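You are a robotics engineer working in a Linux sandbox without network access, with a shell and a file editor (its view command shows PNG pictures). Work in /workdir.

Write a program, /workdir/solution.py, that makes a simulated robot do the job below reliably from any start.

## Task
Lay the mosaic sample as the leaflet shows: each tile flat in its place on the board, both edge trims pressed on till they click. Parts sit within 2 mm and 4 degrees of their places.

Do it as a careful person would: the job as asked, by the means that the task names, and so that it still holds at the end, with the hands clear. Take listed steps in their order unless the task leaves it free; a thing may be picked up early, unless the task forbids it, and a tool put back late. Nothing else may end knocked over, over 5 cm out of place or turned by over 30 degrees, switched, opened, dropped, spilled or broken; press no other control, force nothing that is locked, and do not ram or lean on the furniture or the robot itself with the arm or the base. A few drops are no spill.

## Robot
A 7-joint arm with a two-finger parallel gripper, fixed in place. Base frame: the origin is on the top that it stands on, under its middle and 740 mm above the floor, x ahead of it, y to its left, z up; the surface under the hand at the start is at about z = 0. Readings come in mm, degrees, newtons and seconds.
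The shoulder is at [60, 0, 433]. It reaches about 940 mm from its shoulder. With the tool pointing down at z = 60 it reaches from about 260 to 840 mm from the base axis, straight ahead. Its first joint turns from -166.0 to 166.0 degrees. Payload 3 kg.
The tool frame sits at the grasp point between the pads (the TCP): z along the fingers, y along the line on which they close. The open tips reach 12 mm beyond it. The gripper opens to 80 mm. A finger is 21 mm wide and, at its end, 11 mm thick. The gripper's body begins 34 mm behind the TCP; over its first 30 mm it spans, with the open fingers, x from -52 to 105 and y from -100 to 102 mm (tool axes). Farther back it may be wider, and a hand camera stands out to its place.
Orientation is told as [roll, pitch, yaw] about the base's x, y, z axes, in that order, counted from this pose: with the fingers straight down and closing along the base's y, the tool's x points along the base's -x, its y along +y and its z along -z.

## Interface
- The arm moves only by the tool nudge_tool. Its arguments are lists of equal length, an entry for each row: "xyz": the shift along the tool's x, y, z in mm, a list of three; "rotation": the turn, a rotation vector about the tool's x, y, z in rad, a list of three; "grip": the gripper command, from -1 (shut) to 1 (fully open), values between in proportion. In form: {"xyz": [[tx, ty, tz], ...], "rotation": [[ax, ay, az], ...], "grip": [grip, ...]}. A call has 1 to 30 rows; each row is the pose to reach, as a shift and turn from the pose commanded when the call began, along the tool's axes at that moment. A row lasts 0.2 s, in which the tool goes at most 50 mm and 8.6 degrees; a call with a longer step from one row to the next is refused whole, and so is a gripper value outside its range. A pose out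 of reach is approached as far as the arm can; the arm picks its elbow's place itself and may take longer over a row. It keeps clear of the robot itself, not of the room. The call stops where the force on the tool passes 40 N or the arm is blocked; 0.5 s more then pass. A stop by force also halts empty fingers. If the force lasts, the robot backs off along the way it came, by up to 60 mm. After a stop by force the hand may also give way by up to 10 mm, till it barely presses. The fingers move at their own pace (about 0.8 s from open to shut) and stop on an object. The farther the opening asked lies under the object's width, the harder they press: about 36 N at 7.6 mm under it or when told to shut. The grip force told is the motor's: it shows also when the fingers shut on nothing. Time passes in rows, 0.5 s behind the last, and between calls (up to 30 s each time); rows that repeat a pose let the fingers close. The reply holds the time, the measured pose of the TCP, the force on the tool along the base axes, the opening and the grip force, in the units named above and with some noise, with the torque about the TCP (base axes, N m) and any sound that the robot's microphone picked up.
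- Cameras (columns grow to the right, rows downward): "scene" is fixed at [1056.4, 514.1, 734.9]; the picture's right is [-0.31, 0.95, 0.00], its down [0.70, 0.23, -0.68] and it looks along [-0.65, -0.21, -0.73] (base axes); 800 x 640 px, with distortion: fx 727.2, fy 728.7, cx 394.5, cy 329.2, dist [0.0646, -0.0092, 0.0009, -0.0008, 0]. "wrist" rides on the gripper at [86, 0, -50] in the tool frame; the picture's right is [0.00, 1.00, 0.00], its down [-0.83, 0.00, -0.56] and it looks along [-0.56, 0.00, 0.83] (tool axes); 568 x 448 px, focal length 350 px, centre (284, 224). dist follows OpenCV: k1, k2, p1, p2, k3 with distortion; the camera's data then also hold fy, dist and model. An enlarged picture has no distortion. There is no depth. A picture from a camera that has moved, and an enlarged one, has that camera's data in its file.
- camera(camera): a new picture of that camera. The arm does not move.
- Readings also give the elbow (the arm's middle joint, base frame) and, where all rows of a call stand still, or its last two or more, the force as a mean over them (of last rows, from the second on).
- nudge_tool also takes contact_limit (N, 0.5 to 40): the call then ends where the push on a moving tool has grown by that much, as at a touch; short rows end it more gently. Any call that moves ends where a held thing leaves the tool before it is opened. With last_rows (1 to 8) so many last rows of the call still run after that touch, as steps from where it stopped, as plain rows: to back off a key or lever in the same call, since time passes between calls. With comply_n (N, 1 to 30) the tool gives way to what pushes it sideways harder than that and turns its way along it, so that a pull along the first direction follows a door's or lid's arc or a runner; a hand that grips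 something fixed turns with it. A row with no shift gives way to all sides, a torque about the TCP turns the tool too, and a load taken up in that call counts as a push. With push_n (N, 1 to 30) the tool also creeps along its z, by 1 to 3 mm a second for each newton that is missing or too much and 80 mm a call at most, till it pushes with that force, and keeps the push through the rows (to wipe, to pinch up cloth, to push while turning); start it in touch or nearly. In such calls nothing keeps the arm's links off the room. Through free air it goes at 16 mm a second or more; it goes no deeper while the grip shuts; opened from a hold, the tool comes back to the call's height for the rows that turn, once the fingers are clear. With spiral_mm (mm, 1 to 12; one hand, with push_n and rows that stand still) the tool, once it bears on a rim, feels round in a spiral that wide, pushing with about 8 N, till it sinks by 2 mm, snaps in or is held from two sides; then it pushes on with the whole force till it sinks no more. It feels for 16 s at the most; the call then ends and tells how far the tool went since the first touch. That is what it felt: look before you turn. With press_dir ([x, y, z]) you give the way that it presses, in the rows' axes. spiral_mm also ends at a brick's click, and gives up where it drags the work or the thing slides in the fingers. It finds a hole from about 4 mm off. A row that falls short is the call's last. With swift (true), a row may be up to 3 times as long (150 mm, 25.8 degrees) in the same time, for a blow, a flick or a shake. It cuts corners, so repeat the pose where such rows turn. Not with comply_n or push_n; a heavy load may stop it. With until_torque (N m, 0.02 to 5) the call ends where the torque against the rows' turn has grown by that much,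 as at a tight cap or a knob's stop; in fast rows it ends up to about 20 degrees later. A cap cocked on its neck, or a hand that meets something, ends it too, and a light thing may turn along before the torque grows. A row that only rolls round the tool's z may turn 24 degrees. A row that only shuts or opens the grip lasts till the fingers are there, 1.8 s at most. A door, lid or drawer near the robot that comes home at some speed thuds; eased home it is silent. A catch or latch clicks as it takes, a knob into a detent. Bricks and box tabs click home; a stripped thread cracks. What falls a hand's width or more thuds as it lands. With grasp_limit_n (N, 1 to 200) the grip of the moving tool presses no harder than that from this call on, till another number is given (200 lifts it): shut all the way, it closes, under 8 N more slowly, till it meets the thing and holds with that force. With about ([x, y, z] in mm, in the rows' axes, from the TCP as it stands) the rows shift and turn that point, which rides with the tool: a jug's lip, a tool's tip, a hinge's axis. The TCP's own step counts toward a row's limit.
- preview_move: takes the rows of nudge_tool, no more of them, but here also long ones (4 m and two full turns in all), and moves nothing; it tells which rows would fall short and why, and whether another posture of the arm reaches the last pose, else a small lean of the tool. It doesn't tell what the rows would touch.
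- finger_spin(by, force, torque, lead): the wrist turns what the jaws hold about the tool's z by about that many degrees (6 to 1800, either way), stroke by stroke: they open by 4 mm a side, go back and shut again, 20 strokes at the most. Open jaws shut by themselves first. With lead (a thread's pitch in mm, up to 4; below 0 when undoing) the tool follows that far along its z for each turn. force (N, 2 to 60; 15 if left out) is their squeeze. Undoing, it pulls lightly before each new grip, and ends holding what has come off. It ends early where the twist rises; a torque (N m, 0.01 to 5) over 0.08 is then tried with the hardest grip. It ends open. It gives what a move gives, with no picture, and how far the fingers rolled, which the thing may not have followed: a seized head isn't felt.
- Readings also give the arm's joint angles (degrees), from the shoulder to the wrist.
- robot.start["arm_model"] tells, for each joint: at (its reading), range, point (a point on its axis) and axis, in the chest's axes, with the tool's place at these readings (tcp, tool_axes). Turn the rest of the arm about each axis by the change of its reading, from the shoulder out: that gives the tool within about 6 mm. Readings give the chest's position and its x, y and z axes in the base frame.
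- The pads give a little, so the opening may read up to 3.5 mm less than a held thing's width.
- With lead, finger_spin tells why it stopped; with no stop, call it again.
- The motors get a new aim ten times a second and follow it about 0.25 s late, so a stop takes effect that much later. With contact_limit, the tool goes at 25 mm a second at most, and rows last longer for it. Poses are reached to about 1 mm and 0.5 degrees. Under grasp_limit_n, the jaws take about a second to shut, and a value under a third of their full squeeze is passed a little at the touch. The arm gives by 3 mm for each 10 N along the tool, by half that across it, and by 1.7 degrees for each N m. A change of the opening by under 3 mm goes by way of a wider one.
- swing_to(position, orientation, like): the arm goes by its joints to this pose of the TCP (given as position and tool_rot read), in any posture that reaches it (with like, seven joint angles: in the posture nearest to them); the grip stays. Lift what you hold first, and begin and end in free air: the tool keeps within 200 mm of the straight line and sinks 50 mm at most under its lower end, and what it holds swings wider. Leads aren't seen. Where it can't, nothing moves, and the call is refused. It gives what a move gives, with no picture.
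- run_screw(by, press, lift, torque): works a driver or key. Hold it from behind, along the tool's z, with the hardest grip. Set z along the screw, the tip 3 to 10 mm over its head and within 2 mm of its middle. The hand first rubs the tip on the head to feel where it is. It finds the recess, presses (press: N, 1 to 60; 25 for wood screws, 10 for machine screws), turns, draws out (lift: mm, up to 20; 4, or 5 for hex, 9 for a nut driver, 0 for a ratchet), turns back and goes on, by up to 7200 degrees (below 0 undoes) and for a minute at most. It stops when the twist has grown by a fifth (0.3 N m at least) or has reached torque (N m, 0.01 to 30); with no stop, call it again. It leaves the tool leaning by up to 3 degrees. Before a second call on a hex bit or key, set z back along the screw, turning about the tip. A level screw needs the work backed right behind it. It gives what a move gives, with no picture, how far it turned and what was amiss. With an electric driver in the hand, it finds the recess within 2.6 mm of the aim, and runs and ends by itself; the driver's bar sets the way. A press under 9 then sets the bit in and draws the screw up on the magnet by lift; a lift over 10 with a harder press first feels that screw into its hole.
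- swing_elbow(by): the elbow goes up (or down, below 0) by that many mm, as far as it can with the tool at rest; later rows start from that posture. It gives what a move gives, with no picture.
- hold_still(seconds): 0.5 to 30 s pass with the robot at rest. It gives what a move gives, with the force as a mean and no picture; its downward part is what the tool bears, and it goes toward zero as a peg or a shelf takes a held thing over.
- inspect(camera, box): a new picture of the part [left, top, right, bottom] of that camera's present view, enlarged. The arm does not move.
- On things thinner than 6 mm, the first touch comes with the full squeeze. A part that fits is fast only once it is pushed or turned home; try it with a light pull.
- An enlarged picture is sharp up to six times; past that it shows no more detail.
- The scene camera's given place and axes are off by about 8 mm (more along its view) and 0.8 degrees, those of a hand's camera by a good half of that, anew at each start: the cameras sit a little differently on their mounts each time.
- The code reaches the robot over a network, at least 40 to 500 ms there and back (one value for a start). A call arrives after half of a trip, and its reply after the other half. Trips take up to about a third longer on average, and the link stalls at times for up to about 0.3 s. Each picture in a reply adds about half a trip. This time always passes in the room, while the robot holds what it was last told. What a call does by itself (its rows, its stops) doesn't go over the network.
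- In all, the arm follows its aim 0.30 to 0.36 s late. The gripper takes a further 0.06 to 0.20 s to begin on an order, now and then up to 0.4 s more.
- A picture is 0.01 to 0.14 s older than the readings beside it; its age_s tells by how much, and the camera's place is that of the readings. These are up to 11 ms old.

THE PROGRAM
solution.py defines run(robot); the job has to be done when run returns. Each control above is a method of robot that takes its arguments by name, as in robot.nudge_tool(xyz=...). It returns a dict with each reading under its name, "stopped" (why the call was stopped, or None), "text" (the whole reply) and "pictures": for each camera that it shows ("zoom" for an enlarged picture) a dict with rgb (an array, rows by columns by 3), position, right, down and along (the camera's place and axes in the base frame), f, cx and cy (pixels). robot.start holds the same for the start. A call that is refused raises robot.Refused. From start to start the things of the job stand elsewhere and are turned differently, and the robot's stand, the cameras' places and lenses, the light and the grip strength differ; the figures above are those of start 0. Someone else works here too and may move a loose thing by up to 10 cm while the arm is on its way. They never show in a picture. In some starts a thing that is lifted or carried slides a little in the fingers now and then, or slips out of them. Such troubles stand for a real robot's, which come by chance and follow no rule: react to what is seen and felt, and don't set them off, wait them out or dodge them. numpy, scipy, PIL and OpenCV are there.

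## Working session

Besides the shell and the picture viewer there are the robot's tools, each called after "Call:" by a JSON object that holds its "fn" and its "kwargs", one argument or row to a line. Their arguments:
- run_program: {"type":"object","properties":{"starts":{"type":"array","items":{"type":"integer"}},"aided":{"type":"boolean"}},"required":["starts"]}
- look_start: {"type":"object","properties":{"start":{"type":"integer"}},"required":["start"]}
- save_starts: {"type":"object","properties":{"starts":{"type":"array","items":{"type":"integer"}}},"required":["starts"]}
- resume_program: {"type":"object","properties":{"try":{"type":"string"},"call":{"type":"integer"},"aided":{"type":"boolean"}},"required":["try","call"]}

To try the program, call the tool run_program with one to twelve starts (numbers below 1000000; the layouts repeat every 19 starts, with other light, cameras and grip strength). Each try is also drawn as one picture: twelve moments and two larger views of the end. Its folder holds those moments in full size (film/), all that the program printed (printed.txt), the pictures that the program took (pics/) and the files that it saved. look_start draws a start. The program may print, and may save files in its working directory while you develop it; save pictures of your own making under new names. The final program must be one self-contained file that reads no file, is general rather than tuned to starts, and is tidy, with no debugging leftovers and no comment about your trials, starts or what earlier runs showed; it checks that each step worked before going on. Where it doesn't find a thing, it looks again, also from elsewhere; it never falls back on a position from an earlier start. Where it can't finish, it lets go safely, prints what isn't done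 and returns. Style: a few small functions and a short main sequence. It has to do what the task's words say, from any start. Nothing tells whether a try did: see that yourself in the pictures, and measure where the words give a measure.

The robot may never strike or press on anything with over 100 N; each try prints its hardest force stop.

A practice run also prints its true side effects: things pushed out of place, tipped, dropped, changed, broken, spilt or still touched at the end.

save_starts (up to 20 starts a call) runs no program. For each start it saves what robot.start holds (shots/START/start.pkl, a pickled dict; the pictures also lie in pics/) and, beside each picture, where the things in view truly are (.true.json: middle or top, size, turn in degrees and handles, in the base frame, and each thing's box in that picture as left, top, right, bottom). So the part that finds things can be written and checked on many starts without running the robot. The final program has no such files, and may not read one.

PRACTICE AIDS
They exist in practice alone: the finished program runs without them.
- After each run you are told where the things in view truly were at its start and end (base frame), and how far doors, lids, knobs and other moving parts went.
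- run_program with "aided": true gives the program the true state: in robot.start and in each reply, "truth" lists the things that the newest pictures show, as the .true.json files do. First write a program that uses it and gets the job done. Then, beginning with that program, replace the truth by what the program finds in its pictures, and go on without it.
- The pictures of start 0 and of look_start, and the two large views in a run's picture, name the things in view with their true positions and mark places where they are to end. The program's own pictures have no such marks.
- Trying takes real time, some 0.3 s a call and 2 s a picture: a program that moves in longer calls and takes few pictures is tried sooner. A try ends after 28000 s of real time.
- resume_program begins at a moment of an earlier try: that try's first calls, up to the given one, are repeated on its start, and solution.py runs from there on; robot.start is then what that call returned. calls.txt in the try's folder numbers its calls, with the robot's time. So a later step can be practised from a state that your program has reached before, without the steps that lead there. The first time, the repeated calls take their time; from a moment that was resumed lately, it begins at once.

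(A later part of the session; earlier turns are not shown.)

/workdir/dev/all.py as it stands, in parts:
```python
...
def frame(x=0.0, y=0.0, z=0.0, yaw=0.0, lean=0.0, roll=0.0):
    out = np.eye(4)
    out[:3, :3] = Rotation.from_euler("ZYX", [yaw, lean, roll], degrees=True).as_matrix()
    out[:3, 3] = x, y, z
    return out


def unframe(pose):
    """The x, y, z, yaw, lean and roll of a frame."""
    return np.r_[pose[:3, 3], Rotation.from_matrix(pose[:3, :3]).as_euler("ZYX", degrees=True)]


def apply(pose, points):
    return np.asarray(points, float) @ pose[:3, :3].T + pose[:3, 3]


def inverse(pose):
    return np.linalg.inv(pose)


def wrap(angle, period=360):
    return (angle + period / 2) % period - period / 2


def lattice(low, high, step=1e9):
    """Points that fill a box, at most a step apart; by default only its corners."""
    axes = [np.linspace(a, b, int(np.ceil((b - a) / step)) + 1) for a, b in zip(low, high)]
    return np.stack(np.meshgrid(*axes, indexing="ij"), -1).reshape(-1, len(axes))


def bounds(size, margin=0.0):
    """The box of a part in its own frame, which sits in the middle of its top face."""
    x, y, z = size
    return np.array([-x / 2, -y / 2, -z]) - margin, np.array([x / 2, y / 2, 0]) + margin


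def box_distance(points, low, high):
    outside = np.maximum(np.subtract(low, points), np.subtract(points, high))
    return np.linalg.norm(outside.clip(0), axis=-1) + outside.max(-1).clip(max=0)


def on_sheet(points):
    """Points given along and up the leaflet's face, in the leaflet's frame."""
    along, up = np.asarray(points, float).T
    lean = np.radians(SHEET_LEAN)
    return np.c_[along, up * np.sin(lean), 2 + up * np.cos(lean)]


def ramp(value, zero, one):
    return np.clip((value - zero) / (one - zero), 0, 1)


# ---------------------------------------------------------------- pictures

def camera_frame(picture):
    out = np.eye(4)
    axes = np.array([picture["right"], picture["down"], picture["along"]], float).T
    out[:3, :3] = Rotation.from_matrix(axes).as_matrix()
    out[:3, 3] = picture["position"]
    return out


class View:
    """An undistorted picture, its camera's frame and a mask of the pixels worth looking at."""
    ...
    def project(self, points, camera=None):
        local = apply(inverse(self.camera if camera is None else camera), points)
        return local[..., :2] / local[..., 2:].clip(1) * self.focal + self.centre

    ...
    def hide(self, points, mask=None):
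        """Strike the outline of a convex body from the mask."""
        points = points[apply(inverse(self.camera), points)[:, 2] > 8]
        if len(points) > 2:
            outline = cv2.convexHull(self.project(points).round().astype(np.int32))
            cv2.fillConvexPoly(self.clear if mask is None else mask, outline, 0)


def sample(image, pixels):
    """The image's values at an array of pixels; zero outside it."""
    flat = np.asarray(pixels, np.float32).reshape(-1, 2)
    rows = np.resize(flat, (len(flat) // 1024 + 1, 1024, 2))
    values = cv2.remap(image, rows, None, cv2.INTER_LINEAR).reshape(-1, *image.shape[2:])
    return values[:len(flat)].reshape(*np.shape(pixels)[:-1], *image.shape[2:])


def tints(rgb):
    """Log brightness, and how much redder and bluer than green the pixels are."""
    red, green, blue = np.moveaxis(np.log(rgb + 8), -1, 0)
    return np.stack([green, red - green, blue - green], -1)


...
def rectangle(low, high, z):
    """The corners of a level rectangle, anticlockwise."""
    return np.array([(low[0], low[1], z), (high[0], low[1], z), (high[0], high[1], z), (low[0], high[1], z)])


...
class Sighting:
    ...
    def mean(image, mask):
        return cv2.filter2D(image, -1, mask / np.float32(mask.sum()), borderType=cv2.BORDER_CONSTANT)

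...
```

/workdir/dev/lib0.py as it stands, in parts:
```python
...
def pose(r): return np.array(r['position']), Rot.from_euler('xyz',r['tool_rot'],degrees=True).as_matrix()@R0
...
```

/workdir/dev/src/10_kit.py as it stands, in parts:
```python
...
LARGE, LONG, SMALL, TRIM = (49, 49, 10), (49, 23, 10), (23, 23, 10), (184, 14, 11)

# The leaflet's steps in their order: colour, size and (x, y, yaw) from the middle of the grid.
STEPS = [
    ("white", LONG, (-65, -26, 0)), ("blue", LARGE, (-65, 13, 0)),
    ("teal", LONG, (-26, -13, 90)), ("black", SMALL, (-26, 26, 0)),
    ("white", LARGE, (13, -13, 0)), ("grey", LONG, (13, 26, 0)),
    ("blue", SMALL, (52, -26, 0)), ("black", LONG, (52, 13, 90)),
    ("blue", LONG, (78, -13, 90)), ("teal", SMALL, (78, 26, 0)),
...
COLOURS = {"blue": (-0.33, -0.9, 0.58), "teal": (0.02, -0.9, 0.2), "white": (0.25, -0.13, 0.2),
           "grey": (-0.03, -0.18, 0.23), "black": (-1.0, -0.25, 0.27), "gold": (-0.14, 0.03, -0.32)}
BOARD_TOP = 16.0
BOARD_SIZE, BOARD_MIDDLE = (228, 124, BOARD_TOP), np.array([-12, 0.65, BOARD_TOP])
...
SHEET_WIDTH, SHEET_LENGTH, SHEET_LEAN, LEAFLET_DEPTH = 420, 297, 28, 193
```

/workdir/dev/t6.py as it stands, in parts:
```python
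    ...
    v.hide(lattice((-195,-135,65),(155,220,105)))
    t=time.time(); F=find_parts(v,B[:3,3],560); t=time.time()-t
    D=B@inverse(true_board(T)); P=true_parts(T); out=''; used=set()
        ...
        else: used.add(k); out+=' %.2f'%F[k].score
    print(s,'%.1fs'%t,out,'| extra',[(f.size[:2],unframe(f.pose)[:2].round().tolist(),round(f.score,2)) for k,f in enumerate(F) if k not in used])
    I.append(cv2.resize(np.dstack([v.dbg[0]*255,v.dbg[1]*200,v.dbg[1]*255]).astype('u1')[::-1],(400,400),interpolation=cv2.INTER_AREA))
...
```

View /workdir/v/a.png

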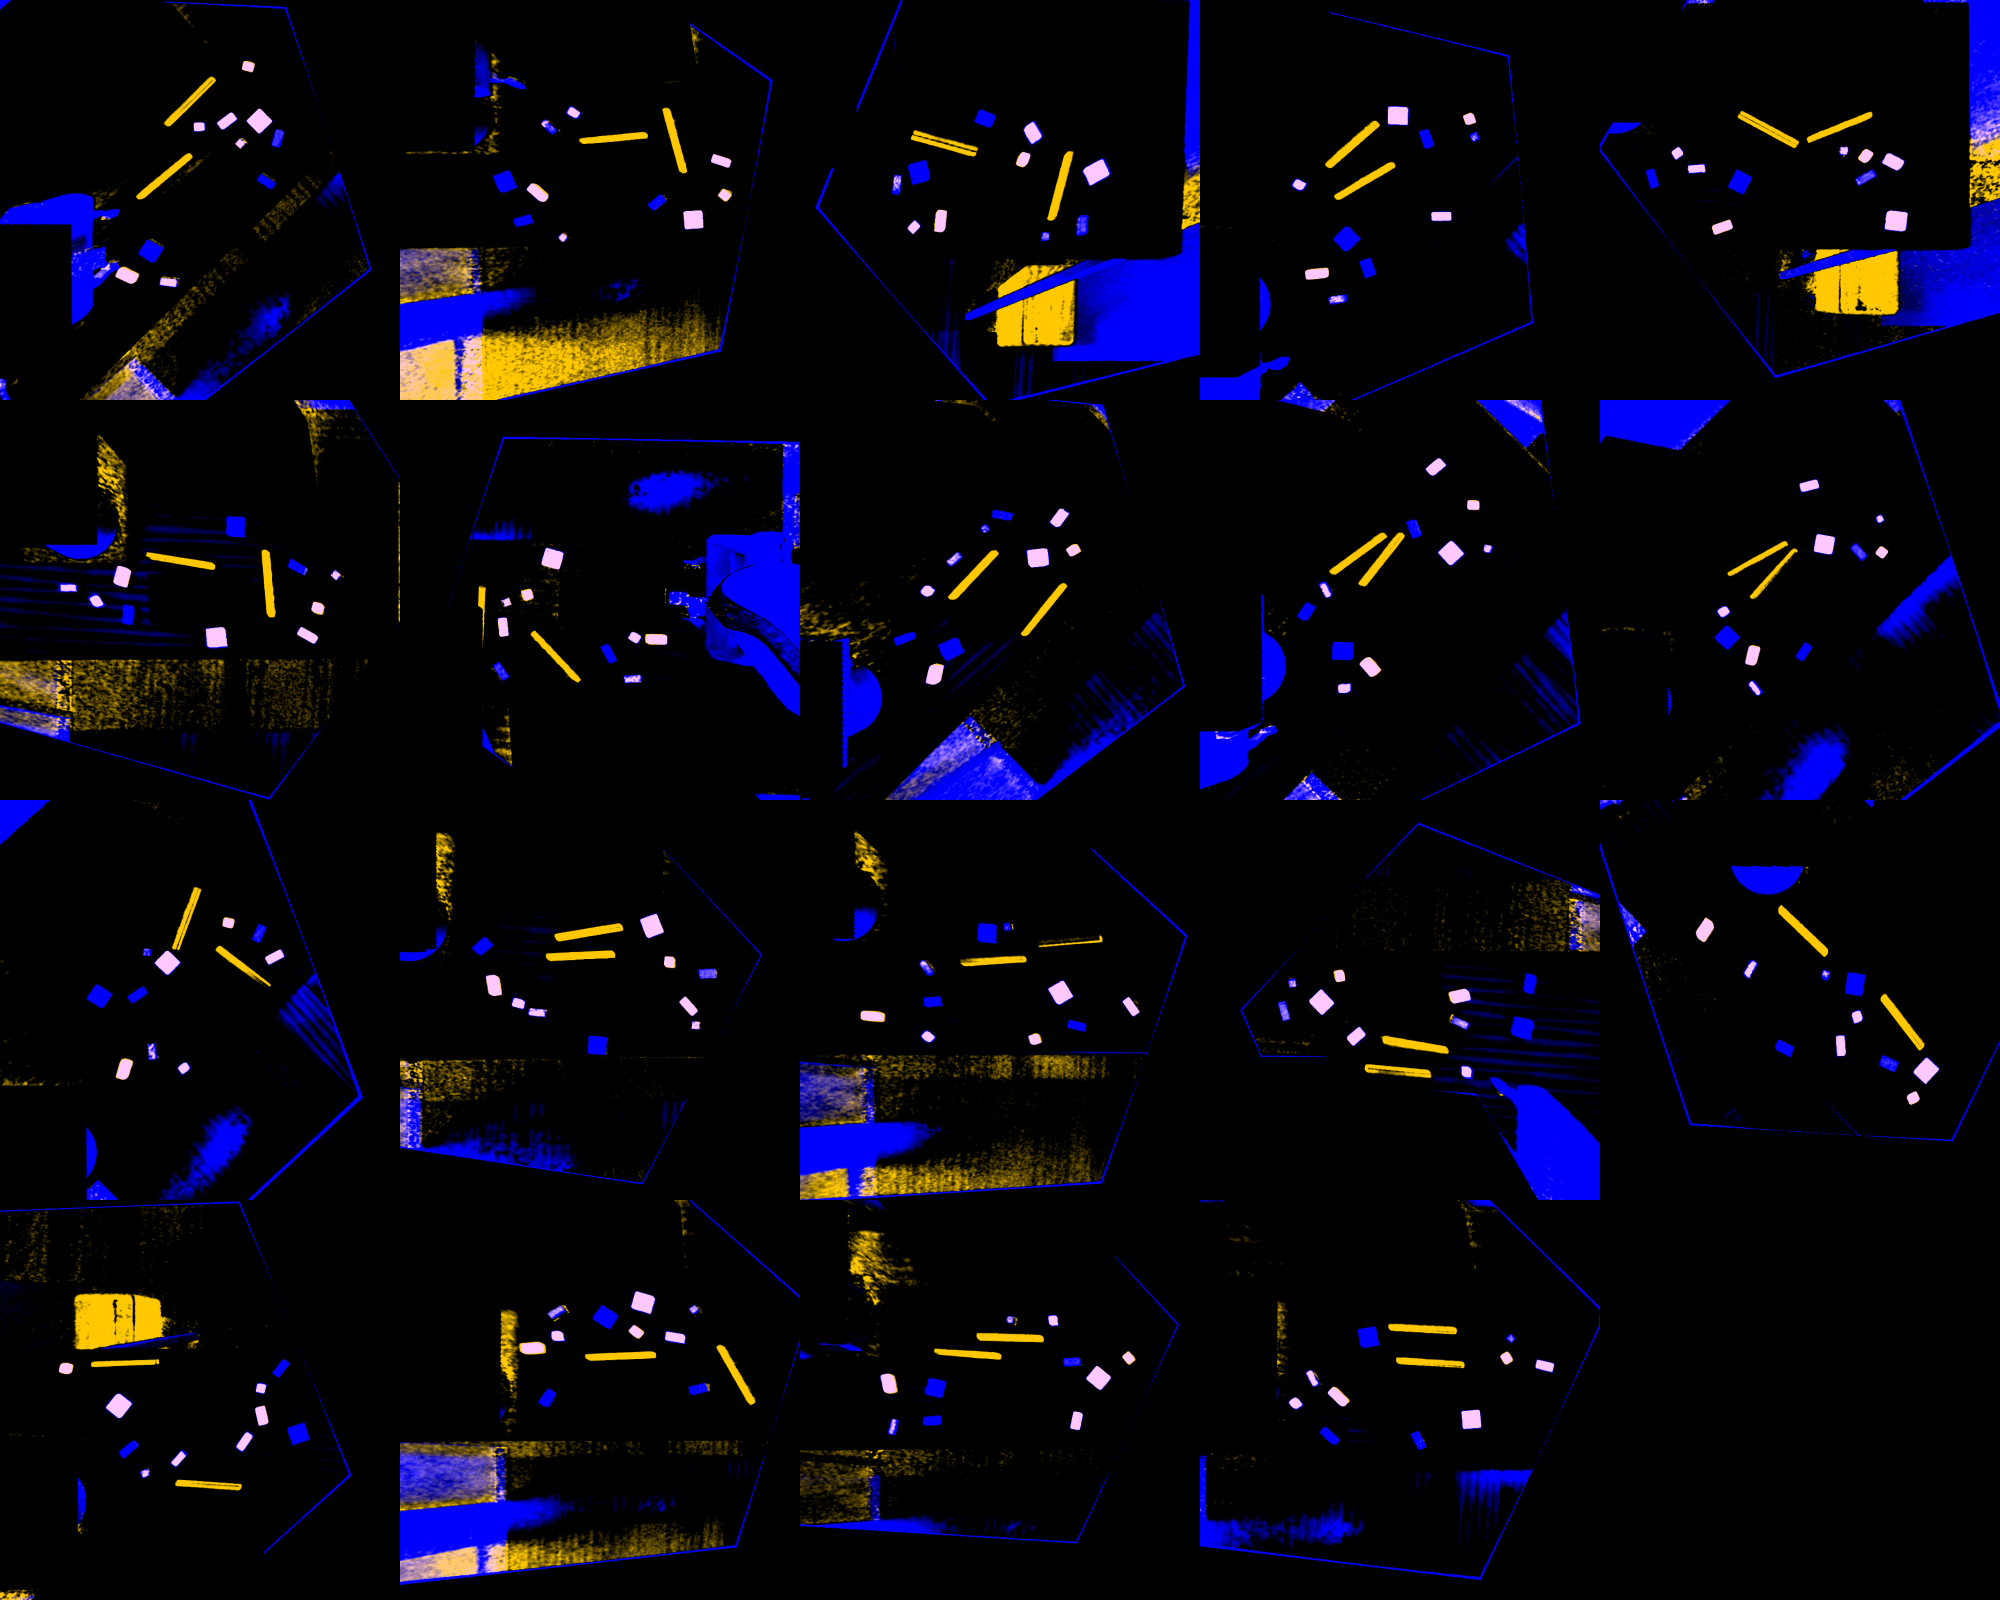

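```bash
cd /workdir/dev; df -h /workdir | tail -1; cat > src/60_parts.py <<'E'


# ---------------------------------------------------------------- finding loose parts

CELL = 1.5


@dataclass
class Sighting:
    size: tuple
    pose: np.ndarray
    tint: np.ndarray
    score: float


def stencil(size, yaw, sweep, shape=None, at=None):
    """Masks of a part's top face, of its whole outline and of a ring round that, on a grid of cells."""
    corners = apply(frame(yaw=yaw), rectangle(*bounds(size), 0))[:, :2] / CELL
    outline = np.r_[corners, corners + sweep * size[2] / CELL]
    if shape is None:
        at = np.ceil(abs(outline).max(0) + 4).astype(int)
        shape = 2 * at[::-1] + 1
    top, whole = np.zeros((2, *shape), np.uint8)
    for mask, points in ((top, corners), (whole, outline)):
        cv2.fillConvexPoly(mask, cv2.convexHull(((points + at) * 16).astype(np.int32)), 1, shift=4)
    ring = cv2.dilate(whole, np.ones((7, 7), np.uint8)) - whole
    return cv2.erode(top, np.ones((3, 3), np.uint8)), whole, ring


def best_stencil(likeness, sizes, sweep):
    """The score, size, yaw and cell of the part that explains a patch of a likeness map best."""
    def score(size, yaw):
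        top, _, ring = stencil(size, yaw, sweep)
        kernel = np.float32(top / top.sum() - ring / ring.sum())
        _, peak, _, at = cv2.minMaxLoc(cv2.filter2D(likeness, -1, kernel, borderType=cv2.BORDER_CONSTANT))
        return peak, size, yaw, at

    if sizes == [TRIM]:
        moments = cv2.moments(np.uint8(likeness > 0.6))
        yaw = np.degrees(np.arctan2(2 * moments["mu11"], moments["mu20"] - moments["mu02"])) / 2
        return max(score(TRIM, yaw + turn) for turn in np.arange(-4, 5))
    _, size, yaw, _ = max(score(size, yaw) for size in sizes for yaw in range(0, 180 if size == LONG else 90, 10))
    return max(score(size, yaw + turn) for turn in (-6, -3, 0, 3, 6))


def table_tints(view, ground):
    """The picture's tints at a grid of points, less those of the wood around, and where they are known."""
    pixels = view.project(ground)
    clear = sample(view.clear, pixels) > 0.99
    tint = cv2.GaussianBlur(sample(tints(view.rgb), pixels), (0, 0), 0.7)
    warm = clear & (tint[..., 1] - tint[..., 2] > 0.12)
    if warm.sum() < 200:
        return tint, clear & False
    wood = np.median(tint[warm], 0)
    plain = clear & (abs(tint - wood)[..., 1:] < (0.1, 0.25)).all(-1)
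    coarse = np.where(plain[..., None], tint, wood)[::4, ::4]
    coarse = cv2.medianBlur(np.uint8(np.clip(128 + 200 * (coarse - wood), 0, 255)), 15)
    return tint - wood - (cv2.resize(np.float32(coarse), clear.shape[::-1]) - 128) / 200, clear


def find_parts(view, middle, span):
    """The parts that lie flat on the table in a square round a point."""
    axis = np.arange(-span, span, CELL)
    ground = np.dstack([*np.meshgrid(middle[0] + axis, middle[1] + axis), np.full((len(axis),) * 2, 10.0)])
    tint, clear = table_tints(view, ground)
    bright, red, blue = np.moveaxis(tint, -1, 0)
    tile = ramp(blue - red, 0.11, 0.21)
    gold = ramp(-blue - 1.85 * red, 0.04, 0.13) * ramp(blue - red, 0.15, 0.08)
    vivid, bluish = red < -0.45, blue + 0.25 * red > 0.17
    shades = [vivid & bluish, vivid & ~bluish, ~vivid & (bright > -0.4), ~vivid & (bright <= -0.4)]
    found = []
    for likeness, sizes, kinds in ((tile, [LARGE, LONG, SMALL], shades), (gold, [TRIM], [])):
        solid = cv2.morphologyEx(np.uint8(likeness * clear > 0.5), cv2.MORPH_OPEN, np.ones((3, 3), np.uint8))
        count, blobs, stats, middles = cv2.connectedComponentsWithStats(solid)
        least = 0.4 * sizes[-1][0] * sizes[-1][1] / CELL ** 2
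        for blob in range(1, count):
            left, top, width, height, area = stats[blob]
            if not least < area < 9000 / CELL ** 2 or max(width, height) * CELL > 2.2 * sizes[0][0] + 20:
                continue
            crop = np.s_[max(top - 10, 0):top + height + 10, max(left - 10, 0):left + width + 10]
            eye = view.camera[:3, 3] - ground[int(middles[blob][1]), int(middles[blob][0])]
            sweep = eye[:2] / (eye[2] + 10)
            mine = blobs[crop] == blob
            rest = np.float32(np.where(clear[crop], likeness[crop], 0.45))
            while (rest * mine).sum() > least:
                patch = rest * (mine | (blobs[crop] == 0))
                best = best_stencil(patch, sizes, sweep)
                for kind in kinds if best[0] < 0.75 else ():
                    if least < (patch * kind[crop]).sum() < 0.85 * patch.sum():
                        best = max(best, best_stencil(patch * kind[crop], sizes, sweep))
                score, size, yaw, at = best
                face, whole, ring = (mask > 0 for mask in stencil(size, yaw, sweep, rest.shape, at))
                if score < 0.6 or clear[crop][face].mean() < 0.6 or clear[crop][ring].mean() < 0.4:
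                    break
                rest[whole] = 0
                colour = np.median(tint[crop][face & clear[crop]], 0)
                found.append(Sighting(size, frame(*ground[crop][at[1], at[0], :2], size[2], yaw), colour, score))
    view.dbg = tile * clear, gold * clear
    return found
E
cat > src/70_arm.py <<'E'


# ---------------------------------------------------------------- the arm
# A spot is an array (x, y, z, yaw, lean) of the hand; its yaw counts on past half a turn.

TOOL_AXES = np.diag([-1.0, 1.0, -1.0, 1.0])
SHOULDER = np.array([60.0, 0.0, 433.0])
TIP = 12.0                   # the fingertips reach this far beyond the grasp point
ROLL_RANGE = (-105, 200)     # the hand's yaw, counted from the arm's direction
PLATE = ((-190, -130, 70), (150, 215, 100))
STAND = [PLATE, ((-110, -110, 0), (110, 110, 70)), ((-110, -95, 100), (135, 95, 520)),
         ((-190, 125, 100), (-105, 215, 900))]
HAND = np.concatenate([lattice(*box, 16) for box in (
    ((-33, -103, 34), (33, 103, 110)), ((-106, -26, 34), (-33, 26, 100)), ((33, -26, 34), (52, 26, 100)),
    ((-11, -50, 10), (11, 50, 34)))] + [lattice((-60, -60, 110), (60, 60, 290), 40)])


class Trouble(Exception):
    """The job cannot go on."""


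def azimuth(point):
    return np.degrees(np.arctan2(point[1] - SHOULDER[1], point[0] - SHOULDER[0]))


def radius(point):
    return np.hypot(point[0] - SHOULDER[0], point[1] - SHOULDER[1])


def make_spot(point, yaw, lean=0.0):
    """The spot at a point, with the yaw that suits the range of the wrist."""
    middle = azimuth(point) + np.mean(ROLL_RANGE)
    return np.array([*point[:3], middle + wrap(yaw - middle), lean])


def at_height(spot, z):
    return np.r_[spot[:2], z, spot[3:]]


def in_reach(spot):
    back = frame(*spot)[:3, 2]
    outward = frame(yaw=azimuth(spot))[:3, 0]
    outward -= back * (outward @ back)
    wrist = spot[:3] + 207 * back - 88 * outward / np.linalg.norm(outward)
    return (np.linalg.norm(wrist - SHOULDER) < 702 and radius(spot) > 140
            and ROLL_RANGE[0] <= spot[3] - azimuth(spot) <= ROLL_RANGE[1])


def fingers(opening):
    """Points of both fingertips, in the hand's frame."""
    tip = lattice((-10.5, opening / 2, -TIP), (10.5, opening / 2 + 12.5, -2), 4)
    return np.r_[tip, tip * (1, -1, 1)]


def line(start, end, step):
    count = int(max(np.linalg.norm(end[:3] - start[:3]) / step, np.linalg.norm(end[3:] - start[3:]) / 7.5)) + 1
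    return list(np.linspace(start, end, count + 1)[1:])


def arc(start, end, step):
    """Spots from one to another, swinging round the arm's first joint."""
    first, last = (np.r_[np.radians(azimuth(spot)), radius(spot), spot[2:]] for spot in (start, end))
    path = np.linspace(first, last, int(1.15 * len(line(start, end, step))) + 2)[1:]
    return [np.r_[SHOULDER[0] + r * np.cos(a), SHOULDER[1] + r * np.sin(a), rest] for a, r, *rest in path]


class Arm:
    def __init__(self, robot):
        self.robot, self.reply, self.opening = robot, robot.start, 80.0
        self.sounds = ""
        self.resync()

    @property
    def hand(self):
        """The hand's frame as last measured."""
        roll, lean, yaw = self.reply["tool_rot"]
        return frame(*self.reply["position"], yaw, lean, roll)

    @property
    def width(self):
        return self.reply["gripper_width"]

    def resync(self):
        self.aim = self.hand
        self.spot = make_spot(self.aim[:3, 3], *unframe(self.aim)[3:5])

    def rows(self, path):
        steps = [TOOL_AXES @ inverse(self.aim) @ frame(*spot) @ TOOL_AXES for spot in path]
        return {"xyz": [step[:3, 3].tolist() for step in steps],
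                "rotation": [Rotation.from_matrix(step[:3, :3]).as_rotvec().tolist() for step in steps],
                "grip": [self.opening / 40 - 1] * len(path)}

    def can_follow(self, path):
        thinned = path[::-(len(path) // 30 + 1)][::-1]
        return not self.robot.preview_move(**self.rows(thinned)).get("would fall short")

    def follow(self, path, **options):
        """Go through the spots; False if something stopped the hand."""
        for first in range(0, len(path), 22):
            piece = path[first:first + 22]
            self.reply = self.robot.nudge_tool(**self.rows(piece), **options)
            self.sounds += str(self.reply.get("heard", ""))
            self.spot, self.aim = piece[-1], frame(*piece[-1])
            if self.reply["stopped"] or np.linalg.norm(self.hand[:3, 3] - self.spot[:3]) > 8:
                self.resync()
                return False
        return True

    def move(self, spot, step=30, **options):
        return self.follow(line(self.spot, spot, step) + [spot], **options)

    def rise(self, z):
        return self.move(at_height(self.spot, max(z, self.spot[2])), 15)

    def lower(self, z, force, step=3):
        """Go down to a height; True if the hand met something first."""
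        return not self.follow(line(self.spot, at_height(self.spot, z), step), contact_limit=force)

    def grip(self, opening, **options):
        self.opening = min(opening, 80)
        self.follow([self.spot] * 3, **options)

    def settle(self, spot, within, turn=180.0):
        """Ease to a spot again and again, till the readings lie within the given error of it."""
        self.move(spot, 3)
        for attempt in range(40):
            error = unframe(inverse(frame(*spot)) @ self.hand)
            slack = 1 + attempt / 40
            askew = abs(error[3]) > turn * slack
            if (abs(error[:3]) < np.multiply(within, slack)).all() and not askew:
                return True
            self.aim = self.aim @ frame(*0.15 * error)
            self.follow([spot + (0, 0, 0.5, (-1) ** attempt * 2 * askew, 0)] * (1 + 2 * askew) + [spot])
        return False
E
cat > src/80_bench.py <<'E'


# ---------------------------------------------------------------- what the robot knows of the bench

@dataclass(eq=False)
class Part:
    colour: str
    size: tuple
    place: np.ndarray            # its frame when laid, in the board's frame
    pose: np.ndarray = None      # where it lies loose, if known
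    laid: bool = False

    def __str__(self):
        return f"{self.colour} {NAMES[self.size]}"


class Bench:
    """The board, the leaflet and the parts, kept up to date from the cameras."""

    def __init__(self, robot):
        self.robot, self.arm = robot, Arm(robot)
        self.parts = [Part(colour, size, frame(x, y, BOARD_TOP + size[2], yaw))
                      for colour, size, (x, y, yaw) in STEPS]
        self.board = self.leaflet = None
        self.held = self.in_hand = None
        self.camera_error = {"wrist": np.eye(4), "scene": np.eye(4)}
        self.mount = inverse(self.arm.hand) @ camera_frame(robot.start["pictures"]["wrist"])
        self.table = []              # points known to lie on the table

    # ---- room

    def loose(self, but=None):
        return [part for part in self.parts
                if part.pose is not None and not part.laid and part not in (but, self.held)]

    def leaflet_points(self):
        face = on_sheet(lattice((-SHEET_WIDTH / 2 - 6, -8), (SHEET_WIDTH / 2 + 6, SHEET_LENGTH + 6), 40))
        return apply(self.leaflet, np.r_[face, lattice((-215, 0, 0), (215, LEAFLET_DEPTH + 5, 0), 40)])

    def room(self, points):
        """How far some points stay from the leaflet and from the robot's stand."""
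        gaps = [box_distance(points, *box).min() for box in STAND]
        if self.leaflet is not None:
            x, y, z = apply(inverse(self.leaflet), points).T
            lean = np.radians(SHEET_LEAN)
            gaps.append(np.max([z * np.sin(lean) - y * np.cos(lean), abs(x) - SHEET_WIDTH / 2,
                                y - LEAFLET_DEPTH, z - SHEET_LENGTH * np.cos(lean) - 3], 0).min() - 4)
        return min(gaps)

    def hand_room(self, spot):
        points = HAND if self.held is None else np.r_[HAND, apply(self.in_hand, lattice(*bounds(self.held.size), 16))]
        body = apply(frame(*spot), points)
        return min(self.room(body), body[:len(HAND), 2].min() - 14)

    def gap(self, points, but=None):
        """How far some points stay from the board and from the loose parts."""
        things = [(part.pose, part.size) for part in self.loose(but)]
        things.append((self.board @ frame(*BOARD_MIDDLE), BOARD_SIZE))
        return min(box_distance(apply(inverse(pose), points), *bounds(size)).min() for pose, size in things)

    # ---- moving about

    def route(self, goal):
        """The lowest free path to a spot: straight there, or turning over the board or further out."""
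        start = self.arm.spot
        least = min(15, self.hand_room(start) - 1, self.hand_room(goal) - 1)
        heights = sorted({max(start[2], goal[2]), *(z for z in (130, 220, 330) if z > max(start[2], goal[2]))})
        turning = [None] + [SHOULDER + frame(yaw=azimuth(spot))[:3, 0] * np.clip(radius(spot), 340, 640) for spot in (goal, start)]
        turning += [] if self.board is None else [self.board[:3, 3]]
        for z, point in itertools.product(heights, turning):
            stops = [at_height(start, z), at_height(goal, z)]
            if point is not None:
                stops[1:1] = [np.r_[point[:2], z, spot[3] - azimuth(spot) + azimuth(point), 0] for spot in (start, goal)]
            path = []
            for first, last in itertools.pairwise([start, *stops, goal]):
                path += arc(first, last, 38) if abs(last - first).max() > 0.5 else []
            if all(in_reach(spot) and self.hand_room(spot) > least for spot in path[:-1] if abs(spot - start)[:2].max() > 1):
                return path + [goal]
        return None

    def can_go(self, goal, *onward):
        path = self.route(goal)
        return path is not None and self.arm.can_follow(path + list(onward))

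    def go(self, goal):
        path = self.route(goal)
        return path is not None and self.arm.follow(path + [goal])

    # ---- looking

    def look(self, camera="wrist", box=None):
        """A new view, with the robot itself and whatever it holds masked out."""
        height, width = self.robot.start["pictures"][camera]["rgb"].shape[:2]
        picture = self.robot.inspect(camera=camera, box=box or [0, 0, width, height])["pictures"]["zoom"]
        view = View(picture, camera_frame(picture) @ self.camera_error[camera])
        hand, half = self.arm.hand, self.arm.width / 2
        for side in (1, -1):
            finger = np.r_[lattice((-13, half - 2, -15), (13, half + 15, -15)), lattice((-15, half - 2, 36), (15, half + 36, 36))]
            view.hide(apply(hand, finger * (1, side, 1)))
        for box in STAND:
            view.hide(lattice(*box, 50))
        if camera == "scene":
            joints = [SHOULDER, self.arm.reply["elbow"], apply(hand, (0, 0, 230))]
            for link in itertools.pairwise(joints):
                view.hide(np.concatenate([lattice(np.subtract(end, 80), np.add(end, 80)) for end in link]))
            view.hide(apply(hand, HAND))
        return view

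    def hide_held(self, view):
        if self.held is not None:
            view.hide(apply(self.arm.hand @ self.in_hand, lattice(*bounds(self.held.size, 4), 30)))
        return view

    def board_view(self):
        view = self.hide_held(self.look())
        for part in self.parts:
            if part.laid:
                view.hide(apply(self.board @ part.place, lattice(*bounds(part.size, 2), 30)))
        return view

    def note_parts(self, view, middle, span, least):
        """Find the loose parts in a view and take their poses over; returns the parts seen."""
        view.hide(self.leaflet_points())
        view.hide(apply(self.board @ frame(*BOARD_MIDDLE), lattice(*bounds(BOARD_SIZE, 3), 40)))
        for part in self.parts:
            if part.laid:
                view.hide(apply(self.board @ part.place, lattice(*bounds(part.size, 2), 30)))
        sightings = [seen for seen in find_parts(self.hide_held(view), middle, span) if seen.score > least]
        parts = [part for part in self.parts if not part.laid and part is not self.held]
        costs = np.array([[misfit(part, seen) for seen in sightings] + [6.0] * len(parts) for part in parts])
        matched = []
        for row, column in zip(*linear_sum_assignment(costs)):
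            if column < len(sightings):
                parts[row].pose = sightings[column].pose
                matched.append(parts[row])
        view.sightings = sightings
        return matched


def misfit(part, seen):
    """How badly a sighting suits a part, by its size, colour and last known place."""
    if seen.size != part.size:
        return 100.0
    colour = np.linalg.norm((seen.tint - COLOURS[part.colour]) / (0.35, 0.2, 0.12)) if part.size != TRIM else 0
    moved = 1.0 if part.pose is None else np.linalg.norm(part.pose[:2, 3] - seen.pose[:2, 3]) / 50
    return colour + 1.5 * min(moved, 1) + 0.2 * min(moved, 10) + 5 * (1 - seen.score)
E
python3 - <<'E'
s=open('/workdir/dev/src/10_kit.py').read()
s=s.replace("\n# The leaflet's steps","NAMES = {LARGE: \"large tile\", LONG: \"long tile\", SMALL: \"small tile\", TRIM: \"edge trim\"}\n\n# The leaflet's steps")
open('/workdir/dev/src/10_kit.py','w').write(s)
E
python3 -V; sed -i 's/    t=time.time(); F=find_parts/    [v.hide(lattice(*b,50)) for b in STAND]\n    t=time.time(); F=find_parts/; s/\[(f.size\[:2\],unframe(f.pose)\[:2\].round().tolist(),round(f.score,2)) for k,f in enumerate(F) if k not in used\]/[(f.size[:2],round(f.score,2)) for k,f in enumerate(F) if k not in used]/' t6.py; python3 t6.py
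```

```text
/dev/vda        252G  1.6G   80G   2% /
Python 3.13.15
0 1.1s  0.99 1.00 1.00 MISS:teal 1.00 1.00 0.99 0.95 0.98 0.98 0.95 0.96 | extra [((23, 23), 0.73), ((23, 23), 0.75)]
1 1.0s  0.98 0.99 0.95 0.93 1.00 0.99 0.93 0.95 0.99 0.99 0.98 0.83 | extra [((49, 23), 0.84)]
2 1.3s  0.77 0.96 0.98 0.92 0.98 0.99 1.00 0.95 0.92 MISS:blue 0.92 0.88 | extra [((49, 49), 0.91)]
3 1.3s  0.88 0.97 1.00 0.85 0.99 0.98 0.99 0.91 0.96 0.92 0.88 0.88 | extra [((49, 49), 0.73), ((23, 23), 0.68)]
4 1.5s  0.87 1.00 0.97 0.96 0.98 1.00 1.00 0.98 0.94 0.88 0.94 0.95 | extra [((23, 23), 0.72)]
5 1.2s  0.88 0.96 0.99 0.91 1.00 0.99 0.94 0.95 0.98 0.95 0.98 0.87 | extra []
6 2.5s  0.93 1.00 1.00 0.99 1.00 MISS:whiteL 0.96 0.97 0.93 0.96 MISS:trim 0.84 | extra [((23, 23), 0.66), ((23, 23), 0.7), ((23, 23), 0.7), ((23, 23), 0.73), ((49, 49), 0.67), ((49, 23), 0.8), ((23, 23), 0.78), ((49, 49), 0.68), ((23, 23), 0.69), ((23, 23), 0.67)]
7 1.6s  0.90 0.98 0.97 0.93 0.99 0.99 0.96 0.98 0.99 0.99 0.98 0.98 | extra [((23, 23), 0.76), ((23, 23), 0.71), ((23, 23), 0.72), ((23, 23), 0.65)]
8 1.7s  0.95 0.98 0.98 0.93 1.00 0.99 0.98 0.92 0.98 0.95 0.97 0.96 | extra [((23, 23), 0.62), ((23, 23), 0.66), ((23, 23), 0.62)]
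9 1.5s  0.90 1.00 1.00 0.95 1.00 0.99 0.97 0.94 0.95 0.96 0.99 0.98 | extra [((23, 23), 0.78)]
10 1.7s  0.95 0.99 0.95 0.91 1.00 1.00 0.95 0.91 0.97 0.91 0.83 0.88 | extra [((49, 49), 0.66)]
11 0.8s  0.96 0.99 1.00 0.95 1.00 1.00 0.97 0.94 1.00 0.92 0.96 0.97 | extra []
12 1.1s  0.98 0.97 0.90 0.99 1.00 0.98 0.97 0.96 0.99 1.00 0.91 MISS:trim | extra []
13 1.5s  0.98 0.98 0.99 0.96 0.98 0.99 0.96 1.00 0.99 0.92 0.94 0.75 | extra [((23, 23), 0.68), ((23, 23), 0.64), ((49, 23), 0.65)]
14 1.2s  0.90 0.99 0.95 0.94 0.99 0.95 0.87 0.91 0.93 0.91 0.99 0.98 | extra [((23, 23), 0.82), ((23, 23), 0.66)]
15 1.0s  0.95 1.00 0.99 0.99 1.00 0.79 1.00 0.99 0.93 0.99 0.98 0.97 | extra []
16 1.3s  0.99 0.89 0.99 0.95 1.00 0.99 0.97 0.98 0.99 0.95 0.94 0.73 | extra []
17 0.7s  0.99 0.96 0.91 0.99 0.99 0.89 0.91 1.00 1.00 1.00 0.98 0.91 | extra []
18 1.6s  0.95 1.00 0.98 0.94 1.00 0.99 0.98 0.90 0.98 0.97 0.89 0.85 | extra [((23, 23), 0.75), ((23, 23), 0.71)]
```

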